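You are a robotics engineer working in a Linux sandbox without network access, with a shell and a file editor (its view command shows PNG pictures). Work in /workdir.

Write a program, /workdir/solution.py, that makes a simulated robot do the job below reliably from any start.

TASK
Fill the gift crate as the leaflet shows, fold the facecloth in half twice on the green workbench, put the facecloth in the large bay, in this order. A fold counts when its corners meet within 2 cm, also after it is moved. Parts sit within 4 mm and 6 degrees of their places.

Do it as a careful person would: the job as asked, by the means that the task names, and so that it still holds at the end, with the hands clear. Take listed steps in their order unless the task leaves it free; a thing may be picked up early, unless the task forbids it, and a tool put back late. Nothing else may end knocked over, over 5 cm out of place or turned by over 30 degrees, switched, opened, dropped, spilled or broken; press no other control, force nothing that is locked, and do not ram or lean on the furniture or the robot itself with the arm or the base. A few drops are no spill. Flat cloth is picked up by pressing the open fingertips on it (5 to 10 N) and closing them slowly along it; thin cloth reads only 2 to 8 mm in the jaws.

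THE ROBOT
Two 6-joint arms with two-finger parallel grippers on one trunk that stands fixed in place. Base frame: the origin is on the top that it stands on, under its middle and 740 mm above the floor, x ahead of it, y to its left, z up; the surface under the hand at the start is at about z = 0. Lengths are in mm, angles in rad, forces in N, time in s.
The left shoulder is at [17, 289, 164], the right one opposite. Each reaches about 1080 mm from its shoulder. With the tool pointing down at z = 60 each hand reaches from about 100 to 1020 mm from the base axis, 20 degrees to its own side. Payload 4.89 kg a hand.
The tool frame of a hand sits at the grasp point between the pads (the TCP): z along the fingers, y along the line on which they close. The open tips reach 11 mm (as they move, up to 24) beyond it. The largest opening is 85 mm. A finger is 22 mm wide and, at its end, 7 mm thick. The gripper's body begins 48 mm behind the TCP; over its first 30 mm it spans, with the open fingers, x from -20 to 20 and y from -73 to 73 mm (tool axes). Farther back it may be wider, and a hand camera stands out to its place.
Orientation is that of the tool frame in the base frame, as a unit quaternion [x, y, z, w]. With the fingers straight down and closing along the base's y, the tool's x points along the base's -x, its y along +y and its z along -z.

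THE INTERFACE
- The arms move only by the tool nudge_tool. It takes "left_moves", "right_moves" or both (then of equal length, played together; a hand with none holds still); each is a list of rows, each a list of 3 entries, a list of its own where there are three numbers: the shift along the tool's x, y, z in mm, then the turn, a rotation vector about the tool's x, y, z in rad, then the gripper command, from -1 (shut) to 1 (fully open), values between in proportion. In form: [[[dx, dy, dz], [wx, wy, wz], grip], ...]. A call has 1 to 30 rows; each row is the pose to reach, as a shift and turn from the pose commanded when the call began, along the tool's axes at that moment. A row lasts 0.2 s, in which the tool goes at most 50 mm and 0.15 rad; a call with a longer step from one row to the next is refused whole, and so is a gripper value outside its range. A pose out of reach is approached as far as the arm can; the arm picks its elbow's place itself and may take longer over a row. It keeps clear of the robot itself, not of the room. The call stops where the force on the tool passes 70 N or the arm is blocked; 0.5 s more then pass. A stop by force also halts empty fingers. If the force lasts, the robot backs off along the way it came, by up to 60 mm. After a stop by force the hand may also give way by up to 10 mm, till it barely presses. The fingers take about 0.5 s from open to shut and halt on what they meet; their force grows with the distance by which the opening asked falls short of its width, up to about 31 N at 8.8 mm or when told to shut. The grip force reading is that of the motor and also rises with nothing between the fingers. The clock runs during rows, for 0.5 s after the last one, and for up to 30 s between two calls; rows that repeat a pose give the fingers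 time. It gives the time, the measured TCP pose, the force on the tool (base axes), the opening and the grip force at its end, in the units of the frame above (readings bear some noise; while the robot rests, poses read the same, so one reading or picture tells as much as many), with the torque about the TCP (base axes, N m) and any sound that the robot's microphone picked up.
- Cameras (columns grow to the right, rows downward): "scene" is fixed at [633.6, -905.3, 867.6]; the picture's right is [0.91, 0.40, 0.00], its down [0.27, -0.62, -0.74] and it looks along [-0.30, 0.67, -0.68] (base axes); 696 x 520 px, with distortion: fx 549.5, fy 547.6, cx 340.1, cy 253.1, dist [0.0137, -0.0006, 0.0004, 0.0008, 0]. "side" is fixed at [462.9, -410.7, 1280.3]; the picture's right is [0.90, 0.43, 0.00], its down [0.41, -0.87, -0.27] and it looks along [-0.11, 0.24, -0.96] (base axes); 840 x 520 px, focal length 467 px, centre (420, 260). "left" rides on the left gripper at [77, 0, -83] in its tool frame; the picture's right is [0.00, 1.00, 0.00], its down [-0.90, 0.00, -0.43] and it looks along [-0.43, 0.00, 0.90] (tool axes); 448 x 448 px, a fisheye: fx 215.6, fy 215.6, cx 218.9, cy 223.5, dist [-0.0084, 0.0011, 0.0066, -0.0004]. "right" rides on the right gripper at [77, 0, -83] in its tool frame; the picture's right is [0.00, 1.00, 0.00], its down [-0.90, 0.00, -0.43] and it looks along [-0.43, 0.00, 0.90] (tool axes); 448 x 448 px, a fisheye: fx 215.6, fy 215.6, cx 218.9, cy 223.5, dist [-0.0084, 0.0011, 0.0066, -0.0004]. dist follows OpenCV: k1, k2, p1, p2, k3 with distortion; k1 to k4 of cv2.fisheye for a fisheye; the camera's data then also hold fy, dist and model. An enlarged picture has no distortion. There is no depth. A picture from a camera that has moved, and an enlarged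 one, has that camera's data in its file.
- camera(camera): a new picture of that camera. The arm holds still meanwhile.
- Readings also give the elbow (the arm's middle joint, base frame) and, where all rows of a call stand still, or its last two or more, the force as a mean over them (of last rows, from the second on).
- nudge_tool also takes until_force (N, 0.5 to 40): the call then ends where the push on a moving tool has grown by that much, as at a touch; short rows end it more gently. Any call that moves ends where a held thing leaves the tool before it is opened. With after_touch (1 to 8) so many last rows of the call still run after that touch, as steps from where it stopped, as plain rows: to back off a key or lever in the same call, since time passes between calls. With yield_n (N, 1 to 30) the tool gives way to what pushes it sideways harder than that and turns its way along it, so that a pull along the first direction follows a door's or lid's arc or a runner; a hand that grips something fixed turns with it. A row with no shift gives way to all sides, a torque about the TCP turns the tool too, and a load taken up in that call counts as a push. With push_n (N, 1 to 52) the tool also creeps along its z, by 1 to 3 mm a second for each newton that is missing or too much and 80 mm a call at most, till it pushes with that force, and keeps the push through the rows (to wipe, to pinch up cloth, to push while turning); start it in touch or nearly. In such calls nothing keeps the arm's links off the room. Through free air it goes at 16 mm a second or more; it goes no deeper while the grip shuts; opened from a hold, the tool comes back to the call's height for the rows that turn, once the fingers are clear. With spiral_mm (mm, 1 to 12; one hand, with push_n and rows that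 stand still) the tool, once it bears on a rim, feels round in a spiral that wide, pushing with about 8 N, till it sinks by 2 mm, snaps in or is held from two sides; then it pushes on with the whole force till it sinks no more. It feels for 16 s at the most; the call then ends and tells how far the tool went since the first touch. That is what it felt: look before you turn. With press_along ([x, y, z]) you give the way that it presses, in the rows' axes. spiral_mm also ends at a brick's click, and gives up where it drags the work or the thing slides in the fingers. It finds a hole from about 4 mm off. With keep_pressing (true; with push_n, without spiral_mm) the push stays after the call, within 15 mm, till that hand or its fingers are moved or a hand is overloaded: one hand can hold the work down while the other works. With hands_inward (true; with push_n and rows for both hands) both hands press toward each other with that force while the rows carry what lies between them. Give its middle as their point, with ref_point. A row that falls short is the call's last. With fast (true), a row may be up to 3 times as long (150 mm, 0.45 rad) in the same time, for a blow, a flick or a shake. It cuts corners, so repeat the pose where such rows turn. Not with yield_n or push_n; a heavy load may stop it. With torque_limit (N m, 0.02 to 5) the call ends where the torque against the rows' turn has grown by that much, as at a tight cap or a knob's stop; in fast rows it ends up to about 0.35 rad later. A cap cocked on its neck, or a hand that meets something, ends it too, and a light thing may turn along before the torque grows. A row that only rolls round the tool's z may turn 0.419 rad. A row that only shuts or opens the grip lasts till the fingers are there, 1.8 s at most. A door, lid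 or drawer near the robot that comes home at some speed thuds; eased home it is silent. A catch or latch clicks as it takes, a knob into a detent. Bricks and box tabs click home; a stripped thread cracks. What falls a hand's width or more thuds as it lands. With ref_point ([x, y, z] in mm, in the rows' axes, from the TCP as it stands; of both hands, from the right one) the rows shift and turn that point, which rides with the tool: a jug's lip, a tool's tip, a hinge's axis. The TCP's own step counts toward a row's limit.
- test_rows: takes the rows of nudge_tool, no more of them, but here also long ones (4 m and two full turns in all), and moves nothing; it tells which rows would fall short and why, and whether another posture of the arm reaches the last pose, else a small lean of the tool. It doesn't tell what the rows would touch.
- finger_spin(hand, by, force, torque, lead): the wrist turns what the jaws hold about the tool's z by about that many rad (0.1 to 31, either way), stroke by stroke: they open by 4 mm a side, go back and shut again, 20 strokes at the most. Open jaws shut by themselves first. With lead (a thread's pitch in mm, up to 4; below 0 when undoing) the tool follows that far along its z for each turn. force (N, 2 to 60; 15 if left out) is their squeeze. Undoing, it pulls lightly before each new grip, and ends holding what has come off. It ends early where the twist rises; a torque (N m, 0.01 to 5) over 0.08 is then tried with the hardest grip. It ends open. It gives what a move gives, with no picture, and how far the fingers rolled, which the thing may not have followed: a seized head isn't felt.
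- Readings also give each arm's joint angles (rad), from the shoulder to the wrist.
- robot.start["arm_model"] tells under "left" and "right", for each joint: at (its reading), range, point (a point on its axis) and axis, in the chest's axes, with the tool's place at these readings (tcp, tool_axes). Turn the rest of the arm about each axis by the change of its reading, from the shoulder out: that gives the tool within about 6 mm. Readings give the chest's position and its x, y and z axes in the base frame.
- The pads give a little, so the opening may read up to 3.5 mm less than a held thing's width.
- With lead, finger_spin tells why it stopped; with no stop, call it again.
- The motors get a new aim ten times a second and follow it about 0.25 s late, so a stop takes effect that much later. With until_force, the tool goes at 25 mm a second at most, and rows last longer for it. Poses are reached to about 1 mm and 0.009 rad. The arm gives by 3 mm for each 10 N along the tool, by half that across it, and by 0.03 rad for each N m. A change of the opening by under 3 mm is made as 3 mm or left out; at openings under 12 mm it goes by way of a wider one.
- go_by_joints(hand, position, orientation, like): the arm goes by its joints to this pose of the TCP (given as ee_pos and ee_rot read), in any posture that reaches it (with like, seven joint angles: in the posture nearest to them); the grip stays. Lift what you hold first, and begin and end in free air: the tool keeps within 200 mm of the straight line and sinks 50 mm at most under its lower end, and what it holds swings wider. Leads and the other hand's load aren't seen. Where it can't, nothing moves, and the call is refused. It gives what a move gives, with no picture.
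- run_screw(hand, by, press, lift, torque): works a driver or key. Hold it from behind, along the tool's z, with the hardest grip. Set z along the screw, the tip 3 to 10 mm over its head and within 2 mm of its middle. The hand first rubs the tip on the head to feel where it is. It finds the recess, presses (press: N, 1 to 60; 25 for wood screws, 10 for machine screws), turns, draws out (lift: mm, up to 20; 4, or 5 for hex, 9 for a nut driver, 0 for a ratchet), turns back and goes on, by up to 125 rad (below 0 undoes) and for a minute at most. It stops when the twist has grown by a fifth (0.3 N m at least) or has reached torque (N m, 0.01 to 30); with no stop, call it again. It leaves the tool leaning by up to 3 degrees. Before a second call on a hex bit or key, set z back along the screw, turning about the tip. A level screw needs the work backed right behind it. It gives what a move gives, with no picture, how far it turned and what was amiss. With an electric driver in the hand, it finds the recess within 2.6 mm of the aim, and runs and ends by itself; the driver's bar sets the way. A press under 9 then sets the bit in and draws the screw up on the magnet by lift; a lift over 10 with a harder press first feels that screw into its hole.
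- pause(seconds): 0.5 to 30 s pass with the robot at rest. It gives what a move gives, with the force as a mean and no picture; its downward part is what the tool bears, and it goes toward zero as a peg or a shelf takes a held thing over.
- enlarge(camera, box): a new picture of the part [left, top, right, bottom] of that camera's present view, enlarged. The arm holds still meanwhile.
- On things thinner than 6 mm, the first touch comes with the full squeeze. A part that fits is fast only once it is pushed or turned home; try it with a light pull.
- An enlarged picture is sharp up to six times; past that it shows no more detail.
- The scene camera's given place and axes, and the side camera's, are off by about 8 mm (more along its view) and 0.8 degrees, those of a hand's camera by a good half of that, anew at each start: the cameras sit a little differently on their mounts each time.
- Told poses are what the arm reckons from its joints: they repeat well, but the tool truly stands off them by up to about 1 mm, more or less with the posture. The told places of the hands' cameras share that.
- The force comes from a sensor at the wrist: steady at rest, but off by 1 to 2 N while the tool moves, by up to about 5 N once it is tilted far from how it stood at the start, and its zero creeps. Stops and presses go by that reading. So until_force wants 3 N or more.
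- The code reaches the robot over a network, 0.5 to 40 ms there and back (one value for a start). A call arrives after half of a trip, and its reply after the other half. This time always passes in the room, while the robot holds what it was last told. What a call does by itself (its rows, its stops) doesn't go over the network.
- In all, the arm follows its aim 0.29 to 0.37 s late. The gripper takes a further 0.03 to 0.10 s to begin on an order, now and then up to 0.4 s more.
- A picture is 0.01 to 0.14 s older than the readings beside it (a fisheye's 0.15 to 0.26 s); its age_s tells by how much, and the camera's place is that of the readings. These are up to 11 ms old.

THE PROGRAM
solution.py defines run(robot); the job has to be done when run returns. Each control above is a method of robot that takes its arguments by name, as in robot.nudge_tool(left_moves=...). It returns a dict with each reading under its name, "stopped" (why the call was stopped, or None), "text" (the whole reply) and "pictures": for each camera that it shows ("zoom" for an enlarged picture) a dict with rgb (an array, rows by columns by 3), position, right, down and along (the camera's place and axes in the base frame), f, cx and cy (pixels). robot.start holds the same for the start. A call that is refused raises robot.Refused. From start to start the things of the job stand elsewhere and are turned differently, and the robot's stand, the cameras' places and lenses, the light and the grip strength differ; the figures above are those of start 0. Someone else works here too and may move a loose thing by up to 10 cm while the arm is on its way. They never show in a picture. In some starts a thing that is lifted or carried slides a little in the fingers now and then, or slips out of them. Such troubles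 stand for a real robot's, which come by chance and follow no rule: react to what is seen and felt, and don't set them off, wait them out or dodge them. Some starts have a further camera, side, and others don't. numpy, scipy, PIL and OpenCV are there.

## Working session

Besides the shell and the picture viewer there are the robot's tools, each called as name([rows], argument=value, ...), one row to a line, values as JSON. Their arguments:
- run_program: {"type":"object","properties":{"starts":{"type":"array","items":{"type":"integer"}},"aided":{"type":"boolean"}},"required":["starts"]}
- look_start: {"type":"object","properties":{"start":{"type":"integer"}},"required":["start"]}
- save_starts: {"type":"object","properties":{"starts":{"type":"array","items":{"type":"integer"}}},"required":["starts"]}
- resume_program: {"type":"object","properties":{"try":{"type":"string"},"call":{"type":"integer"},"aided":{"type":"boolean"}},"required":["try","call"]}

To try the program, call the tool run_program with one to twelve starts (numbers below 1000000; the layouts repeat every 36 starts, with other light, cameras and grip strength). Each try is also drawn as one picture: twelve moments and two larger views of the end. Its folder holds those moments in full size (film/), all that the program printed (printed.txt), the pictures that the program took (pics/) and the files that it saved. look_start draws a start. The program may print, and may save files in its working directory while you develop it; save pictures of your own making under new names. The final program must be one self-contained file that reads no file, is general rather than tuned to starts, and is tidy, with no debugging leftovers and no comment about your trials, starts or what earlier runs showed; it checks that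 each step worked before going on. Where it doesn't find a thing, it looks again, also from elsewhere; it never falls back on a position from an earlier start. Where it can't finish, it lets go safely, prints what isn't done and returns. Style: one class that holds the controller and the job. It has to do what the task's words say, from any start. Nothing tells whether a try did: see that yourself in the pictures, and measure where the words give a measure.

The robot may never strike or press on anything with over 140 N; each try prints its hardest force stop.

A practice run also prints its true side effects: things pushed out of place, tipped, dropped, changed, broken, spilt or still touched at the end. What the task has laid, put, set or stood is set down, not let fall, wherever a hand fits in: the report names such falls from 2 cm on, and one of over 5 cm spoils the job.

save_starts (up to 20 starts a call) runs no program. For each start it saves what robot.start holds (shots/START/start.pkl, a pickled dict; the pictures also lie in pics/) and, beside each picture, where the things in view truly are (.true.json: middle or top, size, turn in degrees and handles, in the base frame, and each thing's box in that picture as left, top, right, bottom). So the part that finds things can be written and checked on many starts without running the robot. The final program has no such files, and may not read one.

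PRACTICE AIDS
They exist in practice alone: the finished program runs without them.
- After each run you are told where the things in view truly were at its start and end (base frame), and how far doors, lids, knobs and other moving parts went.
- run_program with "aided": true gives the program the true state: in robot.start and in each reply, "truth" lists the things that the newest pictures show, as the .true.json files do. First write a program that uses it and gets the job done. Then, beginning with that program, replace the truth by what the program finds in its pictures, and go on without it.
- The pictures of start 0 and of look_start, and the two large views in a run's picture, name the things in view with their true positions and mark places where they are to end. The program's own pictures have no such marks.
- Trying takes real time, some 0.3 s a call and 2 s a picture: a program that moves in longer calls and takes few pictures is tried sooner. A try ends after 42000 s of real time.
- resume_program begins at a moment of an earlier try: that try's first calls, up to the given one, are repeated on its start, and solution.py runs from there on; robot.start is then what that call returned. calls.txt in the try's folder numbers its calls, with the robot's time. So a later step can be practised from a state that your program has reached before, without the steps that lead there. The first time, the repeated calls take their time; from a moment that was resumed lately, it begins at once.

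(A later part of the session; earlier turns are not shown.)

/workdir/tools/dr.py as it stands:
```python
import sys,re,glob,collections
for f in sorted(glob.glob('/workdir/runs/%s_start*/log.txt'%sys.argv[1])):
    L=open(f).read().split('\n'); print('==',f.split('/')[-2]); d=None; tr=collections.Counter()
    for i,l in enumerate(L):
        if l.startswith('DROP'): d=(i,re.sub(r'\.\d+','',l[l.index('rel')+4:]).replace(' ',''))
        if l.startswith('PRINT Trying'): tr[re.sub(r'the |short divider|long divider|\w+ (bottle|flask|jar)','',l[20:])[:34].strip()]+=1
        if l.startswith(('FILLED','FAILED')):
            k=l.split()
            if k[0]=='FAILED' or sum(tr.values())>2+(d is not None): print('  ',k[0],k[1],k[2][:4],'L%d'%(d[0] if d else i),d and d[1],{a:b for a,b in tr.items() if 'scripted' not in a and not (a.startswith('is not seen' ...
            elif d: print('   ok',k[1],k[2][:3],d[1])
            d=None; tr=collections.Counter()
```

run_program(starts=[0,1,2,3,4,5,6,7,8,9,10,11], aided=true)

```text
start 0: the program ran to its end; ended at 1304 s after 694 calls; force stops 0; side effects: none; picture: runs/058_start0/film.png
truly, at the start (base frame, mm): pine gift crate middle [515.0, -50.0, 20.0], turned 90.0 degrees; long divider middle [558.0, -242.0, 26.0], turned -179.0 degrees; short divider middle [599.0, -290.0, 26.0], turned 90.0 degrees; short divider middle [533.0, -290.0, 26.0], turned 90.0 degrees; short divider middle [467.0, -290.0, 26.0], turned 90.0 degrees; short divider middle [401.0, -290.0, 26.0], turned 90.0 degrees; pink serum bottle middle [607.0, -397.0, 50.0], turned -24.0 degrees; teal toner flask middle [308.0, -471.0, 48.0], turned 42.0 degrees; orange sun lotion bottle middle [299.0, -379.0, 43.0],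 turned -149.0 degrees; purple night cream jar middle [397.0, -500.0, 21.0], turned -3.0 degrees; blue cleanser bottle middle [550.0, -360.0, 47.0], turned 180.0 degrees; facecloth middle [432.0, 234.0, 25.0], its own corners [[378.0, 186.0, 3.0], [482.0, 209.0, 3.0], [506.0, 363.0, 3.0], [335.0, 197.0, 4.0]], 29% lying open; green workbench top [300.0, 30.0, 0.0], turned 90.0 degrees; large bay top [542.0, -50.0, 5.0], turned 90.0 degrees; board of gift parts middle [500.0, -330.0, 8.0], turned 90.0 degrees; gift set leaflet middle [212.0, -105.0, 133.0], turned 80.0 degrees
truly, at the end (base frame, mm): pine gift crate middle [534.0, -48.0, 20.0], turned 87.0 degrees; long divider middle [610.0, -480.0, 18.0], turned 42.0 degrees; short divider middle [599.0, -290.0, 26.0], turned 90.0 degrees; short divider middle [455.0, -72.0, 7.0], turned 5.0 degrees; short divider middle [434.0, -119.0, 23.0], turned -2.0 degrees; short divider middle [526.0, -94.0, 7.0], turned -1.0 degrees; pink serum bottle middle [607.0, -397.0, 50.0], turned -24.0 degrees; teal toner flask middle [308.0, -471.0, 48.0], turned 42.0 degrees; orange sun lotion bottle middle [299.0, -379.0, 43.0], turned -149.0 degrees; purple night cream jar middle [397.0, -500.0, 21.0], turned -3.0 degrees; blue cleanser bottle middle [550.0, -360.0, 47.0], turned -180.0 degrees; facecloth middle [431.0, 234.0, 25.0], its own corners [[378.0, 186.0, 3.0], [482.0, 209.0, 3.0], [506.0, 363.0, 3.0], [333.0, 210.0, 5.0]], 30% lying open; green workbench top [300.0, 30.0, 0.0], turned 90.0 degrees; large bay top [561.0, -49.0, 5.0], turned 87.0 degrees; board of gift parts middle [500.0, -330.0, 8.0], turned 90.0 degrees

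start 1: the program ran to its end; ended at 1202 s after 689 calls; force stops 0; side effects: none; picture: runs/058_start1/film.png
truly, at the start (base frame, mm): pine gift crate middle [558.0, 6.0, 20.0], turned 95.0 degrees; long divider middle [550.0, -183.0, 26.0], turned 180.0 degrees; short divider middle [649.0, -240.0, 26.0], turned 90.0 degrees; short divider middle [583.0, -240.0, 26.0], turned 90.0 degrees; short divider middle [517.0, -240.0, 26.0], turned 90.0 degrees; short divider middle [451.0, -240.0, 26.0], turned 90.0 degrees; pink serum bottle middle [649.0, -472.0, 42.0], turned 16.0 degrees; teal toner flask middle [743.0, -223.0, 48.0], turned -59.0 degrees; orange sun lotion bottle middle [569.0, -469.0, 20.0], turned 175.0 degrees; purple night cream jar middle [413.0, -454.0, 28.0], turned -86.0 degrees; blue cleanser bottle middle [600.0, -310.0, 47.0], turned -180.0 degrees; facecloth middle [524.0, 361.0, 23.0], its own corners [[501.0, 292.0, 3.0], [581.0, 358.0, 3.0], [535.0, 511.0, 3.0], [458.0, 282.0, 3.0]], 30% lying open; green workbench top [350.0, 80.0, 0.0], turned 90.0 degrees; large bay top [585.0, 8.0, 5.0], turned 95.0 degrees; board of gift parts middle [550.0, -280.0, 8.0], turned 90.0 degrees; gift set leaflet middle [236.0, -42.0, 133.0], turned 76.0 degrees
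truly, at the end (base frame, mm): pine gift crate middle [551.0, 7.0, 20.0], turned 97.0 degrees; long divider middle [480.0, -2.0, 23.0], turned -83.0 degrees; short divider middle [458.0, -29.0, 23.0], turned 7.0 degrees; short divider middle [464.0, -79.0, 23.0], turned 8.0 degrees; short divider middle [525.0, -78.0, 7.0], turned -9.0 degrees; short divider middle [569.0, 40.0, 7.0], turned 76.0 degrees; pink serum bottle middle [649.0, -472.0, 42.0], turned 16.0 degrees; teal toner flask middle [743.0, -223.0, 48.0], turned -59.0 degrees; orange sun lotion bottle middle [569.0, -469.0, 20.0], turned 175.0 degrees; purple night cream jar middle [413.0, -454.0, 28.0], turned -86.0 degrees; blue cleanser bottle middle [600.0, -310.0, 47.0], turned 180.0 degrees; facecloth middle [524.0, 361.0, 23.0], its own corners [[501.0, 292.0, 3.0], [581.0, 358.0, 3.0], [535.0, 511.0, 3.0], [458.0, 282.0, 3.0]], 30% lying open; green workbench top [350.0, 80.0, 0.0], turned 90.0 degrees; large bay top [578.0, 10.0, 5.0], turned 97.0 degrees

start 2: the program ran to its end; ended at 1443 s after 857 calls; force stops 0; side effects: none; picture: runs/058_start2/film.png
truly, at the start (base frame, mm): pine gift crate middle [516.0, -31.0, 20.0], turned 78.0 degrees; long divider middle [500.0, -233.0, 26.0], turned 180.0 degrees; short divider middle [599.0, -290.0, 26.0], turned 90.0 degrees; short divider middle [533.0, -290.0, 26.0], turned 90.0 degrees; short divider middle [467.0, -290.0, 26.0], turned 90.0 degrees; short divider middle [401.0, -290.0, 26.0], turned 90.0 degrees; pink serum bottle middle [299.0, -336.0, 19.0], turned 94.0 degrees; teal toner flask middle [572.0, -514.0, 48.0], turned 75.0 degrees; orange sun lotion bottle middle [667.0, -449.0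, 43.0], turned 83.0 degrees; purple night cream jar middle [572.0, -428.0, 36.0], turned -107.0 degrees; blue cleanser bottle middle [550.0, -360.0, 47.0], turned -180.0 degrees; facecloth middle [513.0, 338.0, 25.0], its own corners [[485.0, 275.0, 6.0], [567.0, 337.0, 3.0], [532.0, 495.0, 3.0], [461.0, 271.0, 3.0]], 29% lying open; green workbench top [300.0, 30.0, 0.0], turned 90.0 degrees; large bay top [542.0, -37.0, 5.0], turned 78.0 degrees; board of gift parts middle [500.0, -330.0, 8.0], turned 90.0 degrees; gift set leaflet middle [189.0, -76.0, 133.0], turned 82.0 degrees
truly, at the end (base frame, mm): pine gift crate middle [512.0, -30.0, 20.0], turned 78.0 degrees; long divider middle [443.0, -14.0, 23.0], turned -102.0 degrees; short divider middle [423.0, 15.0, 23.0], turned 168.0 degrees; short divider middle [413.0, -34.0, 23.0], turned 168.0 degrees; short divider middle [434.0, 64.0, 23.0], turned -12.0 degrees; short divider middle [402.0, -83.0, 23.0], turned 168.0 degrees; pink serum bottle middle [396.0, -107.0, 47.0], turned 94.0 degrees; teal toner flask middle [407.0, -58.0, 53.0], turned 169.0 degrees; orange sun lotion bottle middle [417.0, -9.0, 48.0], turned 156.0 degrees; purple night cream jar middle [428.0, 39.0, 33.0], turned 175.0 degrees; blue cleanser bottle middle [438.0, 88.0, 44.0], turned -104.0 degrees; facecloth middle [513.0, 338.0, 25.0], its own corners [[485.0, 275.0, 6.0], [567.0, 337.0, 3.0], [532.0, 495.0, 3.0], [461.0, 271.0, 3.0]], 29% lying open; green workbench top [300.0, 30.0, 0.0], turned 90.0 degrees; large bay top [539.0, -36.0, 5.0], turned 78.0 degrees; board of gift parts middle [500.0, -330.0, 8.0], turned 90.0 degrees

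start 3: the program ran to its end; ended at 1204 s after 777 calls; force stops 0; side effects: none; picture: runs/058_start3/film.png
truly, at the start (base frame, mm): pine gift crate middle [559.0, -109.0, 20.0], turned 86.0 degrees; long divider middle [550.0, -283.0, 26.0], turned 180.0 degrees; short divider middle [649.0, -340.0, 26.0], turned 90.0 degrees; short divider middle [583.0, -340.0, 26.0], turned 90.0 degrees; short divider middle [517.0, -340.0, 26.0], turned 90.0 degrees; short divider middle [451.0, -340.0, 26.0], turned 90.0 degrees; pink serum bottle middle [384.0, -299.0, 42.0], turned -180.0 degrees; teal toner flask middle [415.0, -533.0, 48.0], turned 8.0 degrees; orange sun lotion bottle middle [718.0, -316.0, 43.0], turned 166.0 degrees; purple night cream jar middle [629.0, -552.0, 28.0], turned -175.0 degrees; blue cleanser bottle middle [600.0, -410.0, 47.0], turned -180.0 degrees; facecloth middle [523.0, 285.0, 25.0], its own corners [[519.0, 210.0, 3.0], [574.0, 295.0, 3.0], [490.0, 437.0, 3.0], [495.0, 206.0, 3.0]], 29% lying open; green workbench top [350.0, -20.0, 0.0], turned 90.0 degrees; large bay top [586.0, -111.0, 5.0], turned 86.0 degrees; board of gift parts middle [550.0, -380.0, 8.0], turned 90.0 degrees; gift set leaflet middle [222.0, -118.0, 133.0], turned 82.0 degrees
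truly, at the end (base frame, mm): pine gift crate middle [559.0, -109.0, 20.0], turned 86.0 degrees; long divider middle [488.0, -104.0, 23.0], turned -94.0 degrees; short divider middle [460.0, -127.0, 23.0], turned 175.0 degrees; short divider middle [456.0, -177.0, 23.0], turned 175.0 degrees; short divider middle [464.0, -78.0, 23.0], turned -4.0 degrees; short divider middle [468.0, -27.0, 23.0], turned -4.0 degrees; pink serum bottle middle [456.0, -202.0, 47.0], turned 123.0 degrees; teal toner flask middle [459.0, -151.0, 53.0], turned 134.0 degrees; orange sun lotion bottle middle [462.0, -102.0, 48.0], turned -105.0 degrees; purple night cream jar middle [466.0, -53.0, 33.0], turned 169.0 degrees; blue cleanser bottle middle [470.0, -3.0, 44.0], turned -84.0 degrees; facecloth middle [523.0, 285.0, 25.0], its own corners [[519.0, 210.0, 3.0], [574.0, 295.0, 3.0], [490.0, 437.0, 3.0], [495.0, 206.0, 3.0]], 29% lying open; green workbench top [350.0, -20.0, 0.0], turned 90.0 degrees; large bay top [586.0, -111.0, 5.0], turned 86.0 degrees; board of gift parts middle [550.0, -381.0, 8.0], turned 90.0 degrees

start 4: the program ran to its end; ended at 2447 s after 1335 calls; force stops 0; side effects: none; picture: runs/058_start4/film.png
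truly, at the start (base frame, mm): pine gift crate middle [554.0, 58.0, 20.0], turned 89.0 degrees; long divider middle [550.0, -133.0, 26.0], turned 180.0 degrees; short divider middle [649.0, -190.0, 26.0], turned 90.0 degrees; short divider middle [583.0, -190.0, 26.0], turned 90.0 degrees; short divider middle [517.0, -190.0, 26.0], turned 90.0 degrees; short divider middle [451.0, -190.0, 26.0], turned 90.0 degrees; pink serum bottle middle [519.0, -402.0, 42.0], turned 133.0 degrees; teal toner flask middle [665.0, -301.0, 56.0], turned 161.0 degrees; orange sun lotion bottle middle [649.0, -413.0, 43.0], turned -71.0 degrees; purple night cream jar middle [316.0, -283.0, 28.0], turned 38.0 degrees; blue cleanser bottle middle [600.0, -260.0, 47.0], turned 180.0 degrees; facecloth middle [524.0, 447.0, 25.0], its own corners [[507.0, 374.0, 3.0], [570.0, 452.0, 3.0], [510.0, 599.0, 3.0], [492.0, 371.0, 3.0]], 29% lying open; green workbench top [350.0, 130.0, 0.0], turned 90.0 degrees; large bay top [581.0, 57.0, 5.0], turned 89.0 degrees; board of gift parts middle [550.0, -230.0, 8.0], turned 90.0 degrees; gift set leaflet middle [235.0, 39.0, 133.0], turned 82.0 degrees
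truly, at the end (base frame, mm): pine gift crate middle [538.0, 35.0, 20.0], turned 94.0 degrees; long divider middle [421.0, -185.0, 26.0], turned -86.0 degrees; short divider middle [552.0, -30.0, 23.0], turned -84.0 degrees; short divider middle [439.0, 119.0, 7.0], turned 6.0 degrees; short divider middle [446.0, -46.0, 23.0], turned 4.0 degrees; short divider middle [549.0, 34.0, 23.0], turned 4.0 degrees; pink serum bottle middle [519.0, -402.0, 42.0], turned 133.0 degrees; teal toner flask middle [665.0, -302.0, 56.0], turned 161.0 degrees; orange sun lotion bottle middle [649.0, -413.0, 43.0], turned -71.0 degrees; purple night cream jar middle [316.0, -283.0, 28.0], turned 38.0 degrees; blue cleanser bottle middle [600.0, -261.0, 47.0], turned 180.0 degrees; facecloth middle [524.0, 447.0, 25.0], its own corners [[507.0, 374.0, 3.0], [570.0, 452.0, 3.0], [510.0, 599.0, 3.0], [492.0, 371.0, 3.0]], 29% lying open; green workbench top [350.0, 130.0, 0.0], turned 90.0 degrees; large bay top [565.0, 37.0, 5.0], turned 94.0 degrees

start 5: the program ran to its end; ended at 1980 s after 1238 calls; force stops 0; side effects: none; picture: runs/058_start5/film.png
truly, at the start (base frame, mm): pine gift crate middle [563.0, 11.0, 20.0], turned 85.0 degrees; long divider middle [573.0, -150.0, 6.0], turned -180.0 degrees; short divider middle [649.0, -240.0, 26.0], turned 90.0 degrees; short divider middle [583.0, -240.0, 26.0], turned 90.0 degrees; short divider middle [517.0, -240.0, 26.0], turned 90.0 degrees; short divider middle [451.0, -240.0, 26.0], turned 90.0 degrees; pink serum bottle middle [522.0, -456.0, 19.0], turned 2.0 degrees; teal toner flask middle [378.0, -285.0, 48.0], turned 164.0 degrees; orange sun lotion bottle middle [691.0, -449.0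, 43.0], turned -2.0 degrees; purple night cream jar middle [352.0, -376.0, 28.0], turned -89.0 degrees; blue cleanser bottle middle [600.0, -310.0, 47.0], turned 180.0 degrees; facecloth middle [534.0, 371.0, 26.0], its own corners [[511.0, 305.0, 3.0], [582.0, 380.0, 3.0], [539.0, 527.0, 3.0], [499.0, 303.0, 3.0]], 28% lying open; green workbench top [350.0, 80.0, 0.0], turned 90.0 degrees; large bay top [589.0, 9.0, 5.0], turned 85.0 degrees; board of gift parts middle [550.0, -280.0, 8.0], turned 90.0 degrees
truly, at the end (base frame, mm): pine gift crate middle [562.0, -1.0, 20.0], turned 88.0 degrees; long divider middle [490.0, 1.0, 23.0], turned 88.0 degrees; short divider middle [463.0, -72.0, 23.0], turned -2.0 degrees; short divider middle [466.0, 27.0, 23.0], turned 178.0 degrees; short divider middle [467.0, 77.0, 23.0], turned -2.0 degrees; short divider middle [464.0, -23.0, 23.0], turned -2.0 degrees; pink serum bottle middle [463.0, -98.0, 47.0], turned 7.0 degrees; teal toner flask middle [464.0, -48.0, 53.0], turned -37.0 degrees; orange sun lotion bottle middle [466.0, 3.0, 48.0], turned 99.0 degrees; purple night cream jar middle [467.0, 53.0, 33.0], turned 14.0 degrees; blue cleanser bottle middle [468.0, 102.0, 44.0], turned -90.0 degrees; facecloth middle [534.0, 371.0, 26.0], its own corners [[511.0, 305.0, 3.0], [582.0, 380.0, 3.0], [539.0, 527.0, 3.0], [499.0, 303.0, 3.0]], 28% lying open; green workbench top [350.0, 80.0, 0.0], turned 90.0 degrees; large bay top [589.0, -2.0, 5.0], turned 88.0 degrees

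start 6: the program ran to its end; ended at 979 s after 545 calls; force stops 0; side effects: none; picture: runs/058_start6/film.png
truly, at the start (base frame, mm): pine gift crate middle [504.0, -104.0, 20.0], turned 86.0 degrees; long divider middle [500.0, -283.0, 26.0], turned 180.0 degrees; short divider middle [599.0, -340.0, 26.0], turned 90.0 degrees; short divider middle [533.0, -340.0, 26.0], turned 90.0 degrees; short divider middle [467.0, -340.0, 26.0], turned 90.0 degrees; short divider middle [401.0, -340.0, 26.0], turned 90.0 degrees; pink serum bottle middle [668.0, -370.0, 42.0], turned 120.0 degrees; teal toner flask middle [322.0, -400.0, 48.0], turned 125.0 degrees; orange sun lotion bottle middle [521.0, -542.0, 43.0], turned 10.0 degrees; purple night cream jar middle [624.0, -566.0, 28.0], turned 119.0 degrees; blue cleanser bottle middle [550.0, -410.0, 47.0], turned 180.0 degrees; facecloth middle [480.0, 242.0, 26.0], its own corners [[452.0, 177.0, 3.0], [529.0, 251.0, 3.0], [489.0, 391.0, 3.0], [441.0, 177.0, 3.0]], 27% lying open; green workbench top [300.0, -20.0, 0.0], turned 90.0 degrees; large bay top [531.0, -106.0, 5.0], turned 86.0 degrees
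truly, at the end (base frame, mm): pine gift crate middle [506.0, -104.0, 20.0], turned 86.0 degrees; long divider middle [434.0, -99.0, 23.0], turned -94.0 degrees; short divider middle [407.0, -122.0, 23.0], turned 176.0 degrees; short divider middle [404.0, -172.0, 23.0], turned 177.0 degrees; short divider middle [426.0, -404.0, 31.0], turned 144.0 degrees; short divider middle [454.0, -296.0, 16.0], turned 107.0 degrees; pink serum bottle middle [668.0, -370.0, 42.0], turned 120.0 degrees; teal toner flask middle [322.0, -400.0, 48.0], turned 125.0 degrees; orange sun lotion bottle middle [521.0, -542.0, 43.0], turned 10.0 degrees; purple night cream jar middle [624.0, -566.0, 28.0], turned 119.0 degrees; blue cleanser bottle middle [551.0, -410.0, 47.0], turned 180.0 degrees; facecloth middle [480.0, 242.0, 26.0], its own corners [[452.0, 177.0, 3.0], [529.0, 251.0, 3.0], [489.0, 391.0, 3.0], [441.0, 177.0, 3.0]], 27% lying open; green workbench top [300.0, -20.0, 0.0], turned 90.0 degrees; large bay top [533.0, -105.0, 5.0], turned 86.0 degrees; board of gift parts middle [501.0, -380.0, 8.0], turned 90.0 degrees

start 7: the program ran to its end; ended at 2792 s after 1778 calls; force stops 0; side effects: none; picture: runs/058_start7/film.png
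truly, at the start (base frame, mm): pine gift crate middle [570.0, 10.0, 20.0], turned 92.0 degrees; long divider middle [727.0, -286.0, 18.0], turned 84.0 degrees; short divider middle [649.0, -240.0, 26.0], turned 90.0 degrees; short divider middle [583.0, -240.0, 26.0], turned 90.0 degrees; short divider middle [517.0, -240.0, 26.0], turned 90.0 degrees; short divider middle [451.0, -240.0, 26.0], turned 90.0 degrees; pink serum bottle middle [340.0, -444.0, 42.0], turned 54.0 degrees; teal toner flask middle [310.0, -355.0, 48.0], turned -76.0 degrees; orange sun lotion bottle middle [673.0, -312.0, 51.0], turned -95.0 degrees; purple night cream jar middle [609.0, -380.0, 36.0], turned 4.0 degrees; blue cleanser bottle middle [600.0, -310.0, 47.0], turned 180.0 degrees; facecloth middle [551.0, 316.0, 25.0], its own corners [[522.0, 258.0, 3.0], [604.0, 315.0, 3.0], [568.0, 466.0, 3.0], [501.0, 255.0, 3.0]], 29% lying open; green workbench top [350.0, 80.0, 0.0], turned 90.0 degrees; large bay top [597.0, 11.0, 5.0], turned 92.0 degrees; board of gift parts middle [550.0, -280.0, 8.0], turned 90.0 degrees
truly, at the end (base frame, mm): pine gift crate middle [549.0, 57.0, 20.0], turned 75.0 degrees; long divider middle [480.0, 76.0, 27.0], turned 75.0 degrees; short divider middle [435.0, 10.0, 23.0], turned 165.0 degrees; short divider middle [364.0, -65.0, 2.0], turned 79.0 degrees; short divider middle [457.0, 52.0, 7.0], turned 167.0 degrees; short divider middle [506.0, -323.0, 26.0], turned 165.0 degrees; pink serum bottle middle [340.0, -444.0, 42.0], turned 54.0 degrees; teal toner flask middle [310.0, -355.0, 48.0], turned -76.0 degrees; orange sun lotion bottle middle [673.0, -312.0, 51.0], turned -95.0 degrees; purple night cream jar middle [609.0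, -380.0, 36.0], turned 4.0 degrees; blue cleanser bottle middle [600.0, -310.0, 47.0], turned 180.0 degrees; facecloth middle [551.0, 316.0, 25.0], its own corners [[522.0, 258.0, 3.0], [604.0, 315.0, 3.0], [568.0, 466.0, 3.0], [501.0, 255.0, 3.0]], 29% lying open; green workbench top [350.0, 80.0, 0.0], turned 90.0 degrees; large bay top [575.0, 50.0, 5.0], turned 75.0 degrees

start 8: the program ran to its end; ended at 1895 s after 1161 calls; force stops 0; side effects: none; picture: runs/058_start8/film.png
truly, at the start (base frame, mm): pine gift crate middle [563.0, -36.0, 20.0], turned 83.0 degrees; long divider middle [550.0, -233.0, 26.0], turned 180.0 degrees; short divider middle [649.0, -290.0, 26.0], turned 90.0 degrees; short divider middle [583.0, -290.0, 26.0], turned 90.0 degrees; short divider middle [517.0, -290.0, 26.0], turned 90.0 degrees; short divider middle [451.0, -290.0, 26.0], turned 90.0 degrees; pink serum bottle middle [583.0, -492.0, 42.0], turned -23.0 degrees; teal toner flask middle [331.0, -470.0, 48.0], turned 88.0 degrees; orange sun lotion bottle middle [682.0, -504.0, 43.0], turned -155.0 degrees; purple night cream jar middle [719.0, -374.0, 28.0], turned -167.0 degrees; blue cleanser bottle middle [600.0, -360.0, 47.0], turned -180.0 degrees; facecloth middle [465.0, 332.0, 26.0], its own corners [[434.0, 271.0, 3.0], [517.0, 334.0, 3.0], [495.0, 487.0, 3.0], [417.0, 268.0, 3.0]], 30% lying open; green workbench top [350.0, 30.0, 0.0], turned 90.0 degrees; large bay top [590.0, -39.0, 5.0], turned 83.0 degrees; board of gift parts middle [550.0, -330.0, 8.0], turned 90.0 degrees; gift set leaflet middle [212.0, -115.0, 133.0], turned 86.0 degrees
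truly, at the end (base frame, mm): pine gift crate middle [574.0, -26.0, 20.0], turned 85.0 degrees; long divider middle [503.0, -20.0, 23.0], turned 85.0 degrees; short divider middle [471.0, -92.0, 23.0], turned 174.0 degrees; short divider middle [480.0, 7.0, 23.0], turned 175.0 degrees; short divider middle [485.0, 56.0, 23.0], turned 175.0 degrees; short divider middle [475.0, -43.0, 23.0], turned 175.0 degrees; pink serum bottle middle [469.0, -118.0, 47.0], turned 81.0 degrees; teal toner flask middle [473.0, -67.0, 53.0], turned -111.0 degrees; orange sun lotion bottle middle [477.0, -18.0, 48.0], turned -51.0 degrees; purple night cream jar middle [482.0, 31.0, 33.0], turned -82.0 degrees; blue cleanser bottle middle [487.0, 81.0, 44.0], turned -25.0 degrees; facecloth middle [465.0, 332.0, 26.0], its own corners [[434.0, 271.0, 3.0], [517.0, 334.0, 3.0], [495.0, 487.0, 3.0], [417.0, 268.0, 3.0]], 30% lying open; green workbench top [350.0, 30.0, 0.0], turned 90.0 degrees; large bay top [601.0, -29.0, 5.0], turned 85.0 degrees; board of gift parts middle [550.0, -330.0, 8.0], turned 90.0 degrees

start 9: the program ran to its end; ended at 1880 s after 1250 calls; force stops 0; side effects: none; picture: runs/058_start9/film.png
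truly, at the start (base frame, mm): pine gift crate middle [501.0, 2.0, 20.0], turned 93.0 degrees; long divider middle [485.0, -146.0, 13.0], turned 3.0 degrees; short divider middle [601.0, -235.0, 26.0], turned 91.0 degrees; short divider middle [535.0, -235.0, 26.0], turned 91.0 degrees; short divider middle [469.0, -236.0, 26.0], turned 91.0 degrees; short divider middle [403.0, -236.0, 26.0], turned 91.0 degrees; pink serum bottle middle [399.0, -454.0, 42.0], turned -111.0 degrees; teal toner flask middle [269.0, -316.0, 48.0], turned -173.0 degrees; orange sun lotion bottle middle [520.0, -465.0, 43.0], turned 135.0 degrees; purple night cream jar middle [630.0, -435.0, 28.0], turned 115.0 degrees; blue cleanser bottle middle [553.0, -305.0, 47.0], turned -179.0 degrees; facecloth middle [430.0, 373.0, 23.0], its own corners [[376.0, 327.0, 3.0], [478.0, 349.0, 3.0], [503.0, 503.0, 3.0], [316.0, 351.0, 3.0]], 32% lying open; green workbench top [300.0, 80.0, 0.0], turned 90.0 degrees; large bay top [528.0, 4.0, 5.0], turned 93.0 degrees; board of gift parts middle [502.0, -275.0, 8.0], turned 91.0 degrees; gift set leaflet middle [198.0, -50.0, 133.0], turned 93.0 degrees
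truly, at the end (base frame, mm): pine gift crate middle [500.0, 3.0, 20.0], turned 92.0 degrees; long divider middle [428.0, 1.0, 23.0], turned -88.0 degrees; short divider middle [402.0, 24.0, 23.0], turned 2.0 degrees; short divider middle [404.0, -26.0, 23.0], turned 2.0 degrees; short divider middle [401.0, 75.0, 23.0], turned -178.0 degrees; short divider middle [406.0, -75.0, 23.0], turned 2.0 degrees; pink serum bottle middle [408.0, -100.0, 47.0], turned 62.0 degrees; teal toner flask middle [405.0, -49.0, 53.0], turned -69.0 degrees; orange sun lotion bottle middle [404.0, 0.0, 48.0], turned -84.0 degrees; purple night cream jar middle [492.0, 54.0, 33.0], turned -134.0 degrees; blue cleanser bottle middle [553.0, -305.0, 47.0], turned -180.0 degrees; facecloth middle [430.0, 373.0, 23.0], its own corners [[376.0, 327.0, 3.0], [478.0, 349.0, 3.0], [503.0, 503.0, 3.0], [326.0, 351.0, 2.0]], 31% lying open; green workbench top [300.0, 80.0, 0.0], turned 90.0 degrees; large bay top [527.0, 5.0, 5.0], turned 92.0 degrees

start 10: the program ran to its end; ended at 2368 s after 1321 calls; force stops 0; side effects: none; picture: runs/058_start10/film.png
truly, at the start (base frame, mm): pine gift crate middle [568.0, -4.0, 20.0], turned 92.0 degrees; long divider middle [550.0, -183.0, 26.0], turned 180.0 degrees; short divider middle [649.0, -240.0, 26.0], turned 90.0 degrees; short divider middle [583.0, -240.0, 26.0], turned 90.0 degrees; short divider middle [517.0, -240.0, 26.0], turned 90.0 degrees; short divider middle [451.0, -240.0, 26.0], turned 90.0 degrees; pink serum bottle middle [309.0, -291.0, 42.0], turned -103.0 degrees; teal toner flask middle [353.0, -440.0, 48.0], turned -94.0 degrees; orange sun lotion bottle middle [530.0, -466.0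, 20.0], turned 177.0 degrees; purple night cream jar middle [456.0, -443.0, 21.0], turned -1.0 degrees; blue cleanser bottle middle [600.0, -310.0, 47.0], turned 180.0 degrees; facecloth middle [581.0, 328.0, 23.0], its own corners [[520.0, 277.0, 3.0], [619.0, 304.0, 3.0], [641.0, 460.0, 3.0], [464.0, 312.0, 3.0]], 31% lying open; green workbench top [350.0, 80.0, 0.0], turned 90.0 degrees; large bay top [595.0, -3.0, 5.0], turned 92.0 degrees; board of gift parts middle [550.0, -280.0, 8.0], turned 90.0 degrees; gift set leaflet middle [227.0, -20.0, 133.0], turned 71.0 degrees
truly, at the end (base frame, mm): pine gift crate middle [578.0, -5.0, 20.0], turned 91.0 degrees; long divider middle [506.0, -7.0, 23.0], turned 91.0 degrees; short divider middle [480.0, 18.0, 23.0], turned 1.0 degrees; short divider middle [482.0, -32.0, 23.0], turned -179.0 degrees; short divider middle [483.0, -82.0, 23.0], turned 1.0 degrees; short divider middle [480.0, 68.0, 23.0], turned -179.0 degrees; pink serum bottle middle [484.0, -107.0, 47.0], turned 51.0 degrees; teal toner flask middle [483.0, -57.0, 53.0], turned 26.0 degrees; orange sun lotion bottle middle [483.0, -7.0, 48.0], turned 129.0 degrees; purple night cream jar middle [481.0, 42.0, 33.0], turned -80.0 degrees; blue cleanser bottle middle [555.0, -154.0, 19.0], turned -89.0 degrees; facecloth middle [581.0, 328.0, 23.0], its own corners [[520.0, 277.0, 3.0], [619.0, 304.0, 3.0], [641.0, 460.0, 3.0], [464.0, 312.0, 3.0]], 31% lying open; green workbench top [350.0, 80.0, 0.0], turned 90.0 degrees; large bay top [605.0, -5.0, 5.0], turned 91.0 degrees; board of gift parts middle [550.0, -281.0, 8.0], turned 90.0 degrees

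start 11: the program ran to its end; ended at 1346 s after 761 calls; force stops 0; side effects: none; picture: runs/058_start11/film.png
truly, at the start (base frame, mm): pine gift crate middle [510.0, -93.0, 20.0], turned 95.0 degrees; long divider middle [500.0, -283.0, 26.0], turned 180.0 degrees; short divider middle [599.0, -340.0, 26.0], turned 90.0 degrees; short divider middle [533.0, -340.0, 26.0], turned 90.0 degrees; short divider middle [467.0, -340.0, 26.0], turned 90.0 degrees; short divider middle [401.0, -340.0, 26.0], turned 90.0 degrees; pink serum bottle middle [658.0, -358.0, 42.0], turned -135.0 degrees; teal toner flask middle [465.0, -574.0, 20.0], turned 0.0 degrees; orange sun lotion bottle middle [287.0, -401.0, 20.0], turned -86.0 degrees; purple night cream jar middle [374.0, -485.0, 36.0], turned 116.0 degrees; blue cleanser bottle middle [550.0, -410.0, 47.0], turned -180.0 degrees; facecloth middle [451.0, 310.0, 26.0], its own corners [[427.0, 243.0, 3.0], [502.0, 316.0, 3.0], [451.0, 466.0, 3.0], [414.0, 241.0, 3.0]], 28% lying open; green workbench top [300.0, -20.0, 0.0], turned 90.0 degrees; large bay top [537.0, -91.0, 5.0], turned 95.0 degrees; board of gift parts middle [500.0, -380.0, 8.0], turned 90.0 degrees; gift set leaflet middle [188.0, -118.0, 133.0], turned 96.0 degrees
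truly, at the end (base frame, mm): pine gift crate middle [517.0, -91.0, 20.0], turned 96.0 degrees; long divider middle [446.0, -98.0, 23.0], turned -85.0 degrees; short divider middle [418.0, -75.0, 23.0], turned 6.0 degrees; short divider middle [423.0, -125.0, 23.0], turned -175.0 degrees; short divider middle [428.0, -175.0, 23.0], turned -174.0 degrees; short divider middle [414.0, -26.0, 23.0], turned -175.0 degrees; pink serum bottle middle [431.0, -199.0, 47.0], turned 43.0 degrees; teal toner flask middle [426.0, -150.0, 53.0], turned -83.0 degrees; orange sun lotion bottle middle [560.0, -248.0, 20.0], turned 96.0 degrees; purple night cream jar middle [374.0, -485.0, 36.0], turned 116.0 degrees; blue cleanser bottle middle [550.0, -410.0, 47.0], turned -180.0 degrees; facecloth middle [451.0, 310.0, 26.0], its own corners [[427.0, 243.0, 3.0], [502.0, 316.0, 3.0], [451.0, 466.0, 3.0], [414.0, 241.0, 3.0]], 28% lying open; green workbench top [300.0, -20.0, 0.0], turned 90.0 degrees; large bay top [544.0, -88.0, 5.0], turned 96.0 degrees; board of gift parts middle [500.0, -380.0, 8.0], turned 90.0 degrees
```

```bash
cd /workdir/tools; cp -r ../parts ../parts_058; python3 dr.py 058 | cut -c1-330
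```

```text
== 058_start0
   ok short 335 flat
   FAILED short 751. L218 flat {'is no longer where it was seen': 4, 'fingers met something on their way': 1, 'fingers did not get': 1, 'right arm was stopped: stopped in': 1, 'slipped out of fingers': 1}
== 058_start1
   ok short 172 [-40,-128,155]
   ok short 100 [-13,-78,152]
   FAILED short 754. L205 [-96,24,83] {'does not go into its place': 1, 'fingers did not get': 8, 'right arm was stopped: stopped in': 1, 'left arm was stopped: stopped in r': 1}
== 058_start10
   ok long 190 [-60,-44,156]
   FILLED short 422. L115 [-81,-180,156] {'is not seen in its place': 2, 'is no longer where it was seen': 6}
   ok short 114 [-96,-24,104]
   ok short 142 [-47,24,104]
   FILLED short 369. L446 [-96,75,104] {'other hand cannot get at part as i': 2, 'left arm was stopped: stopped in r': 1}
   ok pink 87. [2,-98,202]
   FAILED blue 758. L675 [7,-96,202] {'there is no room to take': 12}
== 058_start11
   ok long 112 [-71,-0,130]
   ok short 103 [-47,-75,105]
   ok pink 98. [3,-99,195]
   FAILED orange 663. L559 None {'right arm was stopped: stopped in': 1, 'there is no room to take': 7, 'fingers met something on their way': 6}
== 058_start2
   ok long 126 [-72,1,92]
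   ok short 179 [-96,-25,105]
   ok short 127 [-97,26,82]
   FILLED short 443. L370 None {'fingers did not get': 5, 'left arm was stopped: stopped in r': 1}
   ok pink 153 [-15,-69,202]
   ok purple 127 [88,-210,182]
== 058_start3
   ok short 94. [1,-88,156]
   ok short 156 [-97,24,103]
   ok short 206 [4,75,136]
   ok purple 153 [51,-193,205]
== 058_start4
   ok short 187 [-99,-73,81]
   ok short 105 [8,-62,155]
   ok short 246 [-9,2,200]
   FILLED short 654. L287 [-98,76,83] {'fingers met something on their way': 4, 'is no longer where it was seen': 2}
   FILLED short 627. L664 None {'is no longer where it was seen': 2, 'fingers met something on their way': 3, 'cannot be taken out again': 1, 'no clear way for left arm': 1}
   FAILED short 380. L889 None {'there is no room to take': 14}
== 058_start5
   ok long 167 [-73,-0,83]
   FILLED short 214. L98 flat {'is no longer where it was seen': 3}
   ok short 136 flat
   ok short 274 [-98,26,90]
   ok short 168 [-24,0,200]
   ok pink 194 [-31,-51,199]
   ok teal 91. [3,-50,208]
   ok purple 100 [-142,-257,203]
== 058_start6
   ok short 95. [-42,-158,156]
   ok short 96. [-2,-78,156]
   FAILED short 592. L174 [0,19,201] {'fingers did not get': 10, 'cannot be made out in fingers': 3}
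== 058_start7
   FILLED short 586. L68 flat {'is no longer where it was seen': 5, 'cannot be made out in fingers': 1, 'fingers did not get': 1}
   FILLED short 612. L240 flat {'is no longer where it was seen': 5, 'fingers did not get': 3}
   FILLED short 364. L603 None {'fingers met something on their way': 1, 'fingers did not get': 1, 'is no longer where it was seen': 2}
   FAILED short 708. L989 None {'cannot be made out in fingers': 11, 'other hand cannot get at part as i': 1, 'fingers did not get': 2}
== 058_start8
   FILLED short 341. L65 flat {'is no longer where it was seen': 2, 'was in way': 1}
   FILLED short 436. L220 flat {'is no longer where it was seen': 2, 'fingers met something on their way': 1, 'other hand cannot get at part as i': 1}
   ok short 161 [-72,25,105]
   ok short 213 [-26,-19,198]
   ok blue 102 [12,7,202]
== 058_start9
   ok short 107 [-91,-208,157]
   ok short 111 [-28,-166,156]
   ok short 131 [10,3,156]
   FILLED short 294. L261 [-46,75,104] {'other hand cannot get at part as i': 1, 'no clear way for right arm': 3}
   ok pink 98. [-98,-101,135]
   ok teal 88. [-97,-49,175]
   ok orange 100 [3,-146,202]
   FAILED purple 751. L491 [-71,50,169] {'is no longer where it was seen': 2, 'was not found': 9}
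```

```bash
cd /workdir/runs; sed -n 675,730p 058_start10/log.txt | cut -c1-200; echo ======; sed -n 559,625p 058_start11/log.txt | cut -c1-200
```

```text
SOUND 1000 heard: thud
DROP blue [588.6, -102.6, 202.7] rel [7.43, -96.61, 202.9]
PRINT Trying again: the right arm was stopped: scripted
  > pick call 1001 t 1631.9 blue
    > survey call 1001 t 1631.9
      > add_parts call 1010 t 1643.9 ['..', '..', '..'] True
         note v267 blue 0 blue@[549.5, -155.0, 20.5] z[-1.0, -0.006, 0.021] yaw-99.2 sup0.91 TRUE [550.0, -154.0, 19.0] yaw -89.0 tilt 90
     note v267 leaflet leaflet@[226.8, -20.3, -0.0] z[0.0, 0.0, 1.0] yaw-19.1 sup0.67 TRUE [229.0, -19.0, 133.0] yaw 71.0 tilt 0
    > inspect call 1010 t 1643.9 blue 0
       note v270 blue 0 blue@[550.0, -155.8, 19.6] z[-1.0, -0.017, 0.0] yaw-90.2 sup0.79 TRUE [550.0, -154.0, 19.0] yaw -89.0 tilt 90
      = ['..', '..', '..']
    > clear_round call 1019 t 1662.1 blue 0
      = False
    > drag call 1019 t 1662.1 blue 0
       STOP 1023  the force on the tool changed by as much as was a [556.4, -162.1, 61.4, 0.01, 0.0, 0.02] [-0.3, -1.0, 0.3]
       note v270 blue 0 blue@[550.2, -162.8, 19.6] z[-1.0, -0.017, 0.0] yaw-90.2 sup0.79 TRUE [551.0, -154.0, 19.0] yaw -89.0 tilt 90
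      = True
    > inspect call 1025 t 1684.2 blue 0
       note v273 blue 0 blue@[551.2, -155.8, 19.5] z[-1.0, -0.019, 0.0] yaw91.1 sup0.80 TRUE [551.0, -154.0, 19.0] yaw -89.0 tilt 90
      = ['..', '..', '..']
    > clear_round call 1034 t 1698.6 blue 0
      = False
    > drag call 1034 t 1698.6 blue 0
      = False
    > dig_out call 1034 t 1698.6 blue 0
      = False
PRINT Trying again: there is no room to take the blue bottle
  > pick call 1035 t 1707.1 blue
     note v273 leaflet leaflet@[226.8, -20.3, -0.0] z[0.0, 0.0, 1.0] yaw-19.1 sup0.67 TRUE [229.0, -19.0, 133.0] yaw 71.0 tilt 0
    > inspect call 1035 t 1707.1 blue 0
       note v276 blue 0 blue@[551.2, -155.7, 19.6] z[-1.0, -0.019, 0.0] yaw91.9 sup0.83 TRUE [551.0, -154.0, 19.0] yaw -89.0 tilt 90
      = ['..', '..', '..']
    > clear_round call 1044 t 1720.3 blue 0
      = False
    > drag call 1044 t 1720.3 blue 0
       STOP 1048  the force on the tool changed by as much as was a [557.3, -162.7, 61.2, 0.0, 0.0, 0.02] [-0.7, -0.9, -0.2]
       note v276 blue 0 blue@[551.3, -162.7, 19.6] z[-1.0, -0.019, 0.0] yaw91.9 sup0.83 TRUE [551.0, -154.0, 19.0] yaw -89.0 tilt 90
      = True
    > inspect call 1050 t 1742.7 blue 0
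       note v279 blue 0 blue@[551.6, -155.8, 19.8] z[-1.0, -0.009, 0.0] yaw91.1 sup0.83 TRUE [551.0, -154.0, 19.0] yaw -89.0 tilt 90
      = ['..', '..', '..']
    > clear_round call 1059 t 1757.0 blue 0
      = False
    > drag call 1059 t 1757.0 blue 0
      = False
    > dig_out call 1059 t 1757.0 blue 0
      = False
PRINT Trying again: there is no room to take the blue bottle
  > pick call 1060 t 1765.6 blue
     note v279 leaflet leaflet@[226.8, -20.3, -0.0] z[0.0, 0.0, 1.0] yaw-19.1 sup0.67 TRUE [229.0, -19.0, 133.0] yaw 71.0 tilt 0
    > inspect call 1060 t 1765.6 blue 0
       note v282 blue 0 blue@[551.5, -155.7, 19.7] z[-1.0, -0.01, 0.0] yaw-89.5 sup0.79 TRUE [551.0, -154.0, 19.0] yaw -89.0 tilt 90
      = ['..', '..', '..']
    > clear_round call 1069 t 1778.8 blue 0
      = False
    > drag call 1069 t 1778.8 blue 0
======
PRINT Trying again: the fingers met something on their way to the orange bottle
FAILED orange 663.3
PRINT Stopped: give up Traceback (most recent call last):
  File "solution.py", line 2780, in fill
    try: super().fill(); log('FILLED', step[0], s.now['time_s'] - t); s.until = 1e9
         ~~~~~~~~~~~~^^
  File "solution.py", line 2707, in g
    r = f(s, *a, **k)
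  File "solution.py", line 1749, in fill
    raise RuntimeError(f"the {NAMES[self.next_step()[0]]} is not in its place")
RuntimeError: the orange bottle is not in its place

During handling of the above exception, another exception occurred:

Traceback (most recent call last):
  File "solution.py", line 2630, in run
    self.insist(self.fill_crate)
    ~~~~~~~~~~~^^^^^^^^^^^^^^^^^
  File "solution.py", line 2609, in insist
    return step()
  File "solution.py", line 2590, in fill_crate
    self.fill()
    ~~~~~~~~~^^
  File "solution.py", line 2782, in fill
    log('FAILED', step[0], s.now['time_s'] - t); s.until = 1e9; raise TimeoutError('give up')
                                                                ^^^^^^^^^^^^^^^^^^^^^^^^^^^^^
TimeoutError: give up

PRINT Not done: fill the crate; fold the facecloth and put it in the large bay
END 761 1346.0
```

```bash
cd /workdir/runs; n=$(grep -n "FILLED teal" 058_start11/log.txt | cut -d: -f1); sed -n "$n,+62p" 058_start11/log.txt | grep -v "leaflet\|= \[\|clear_round\|= False" | cut -c1-190
```

```text
FILLED teal 79.1
> fill call 452 t 679.7
  > pick call 452 t 679.7 orange
    > lift call 452 t 679.7 orange 0 []
       note v132 orange 0 orange@[286.9, -401.7, 19.8] z[-0.998, -0.07, 0.0] yaw94.0 sup0.89 TRUE [287.0, -401.0, 20.0] yaw -86.0 tilt 90
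       note v133 orange 0 orange@[287.1, -401.6, 19.9] z[-0.997, -0.071, 0.0] yaw94.0 sup0.78 TRUE [287.0, -401.0, 20.0] yaw -86.0 tilt 90
      > take call 458 t 687.8 right orange@[287.1, -401.6, 19.9] z[-0.997, -0.071, 0.0] yaw94.0 sup0.78 .. [308.9, -404.58, 33.47, 0.32, 0.02, 0.07]
         shut [308.6, -404.4, 33.7, 0.32, 0.02, 0.07] 38.0 [0.2, -1.1, 0.0]
      = right
    = right
  > hand_over call 464 t 697.4 right
     STOP 466  the held thing left the tool; the commanded pose  [470.1, -227.8, 160.5, 0.52, 0.4, -0.6] [0.1, -0.7, -1.6]
SOUND 466 heard: thud
PRINT Trying again: the right arm was stopped: stopped in row 11 (right hand): the held thing left the tool; the commanded pose is now the measured one
  > pick call 467 t 707.2 orange
    > survey call 467 t 707.2
      > add_parts call 476 t 720.2 ['..', '..', '..'] True
         note v136 orange 0 orange@[489.4, -243.9, 19.8] z[-0.997, -0.081, 0.0] yaw95.3 sup0.93 TRUE [490.0, -243.0, 20.0] yaw 95.0 tilt 90
    > inspect call 476 t 720.2 orange 0
       note v139 orange 0 orange@[489.3, -244.0, 20.1] z[-0.997, -0.076, 0.0] yaw94.4 sup0.76 TRUE [490.0, -243.0, 20.0] yaw 95.0 tilt 90
    > drag call 485 t 740.2 orange 0
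       STOP 488  the force on the tool changed by as much as was a [482.2, -245.0, 62.7, -0.0, -0.0, 0.1] [-0.5, 0.1, 1.1]
       note v139 orange 0 orange@[494.7, -248.5, 20.1] z[-0.997, -0.076, 0.0] yaw94.4 sup0.76 TRUE [501.0, -249.0, 20.0] yaw 95.0 tilt 90
      = True
    > inspect call 490 t 761.9 orange 0
       note v142 orange 0 orange@[500.7, -251.5, 20.0] z[-0.997, -0.075, 0.0] yaw-85.7 sup0.74 TRUE [501.0, -251.0, 20.0] yaw 95.0 tilt 90
    > drag call 499 t 775.5 orange 0
    > dig_out call 499 t 775.5 orange 0
PRINT Trying again: there is no room to take the orange bottle
  > pick call 500 t 783.6 orange
    > inspect call 500 t 783.6 orange 0
       note v145 orange 0 orange@[500.5, -251.3, 20.0] z[-0.997, -0.08, -0.0] yaw-85.3 sup0.74 TRUE [501.0, -251.0, 20.0] yaw 95.0 tilt 90
    > drag call 509 t 796.6 orange 0
       STOP 512  the force on the tool changed by as much as was a [493.7, -252.2, 63.0, 0.0, 0.0, 0.09] [-0.9, 0.5, 2.0]
       note v145 orange 0 orange@[507.5, -250.7, 20.0] z[-0.997, -0.08, -0.0] yaw-85.3 sup0.74 TRUE [514.0, -251.0, 19.0] yaw 96.0 tilt 90
      = True
    > inspect call 514 t 817.2 orange 0
       note v148 orange 0 orange@[513.9, -250.8, 19.9] z[-0.997, -0.078, -0.0] yaw94.5 sup0.73 TRUE [514.0, -251.0, 20.0] yaw 96.0 tilt 90
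    > drag call 523 t 832.1 orange 0
    > dig_out call 523 t 832.1 orange 0
PRINT Trying again: there is no room to take the orange bottle
  > pick call 524 t 839.9 orange
    > inspect call 524 t 839.9 orange 0
```

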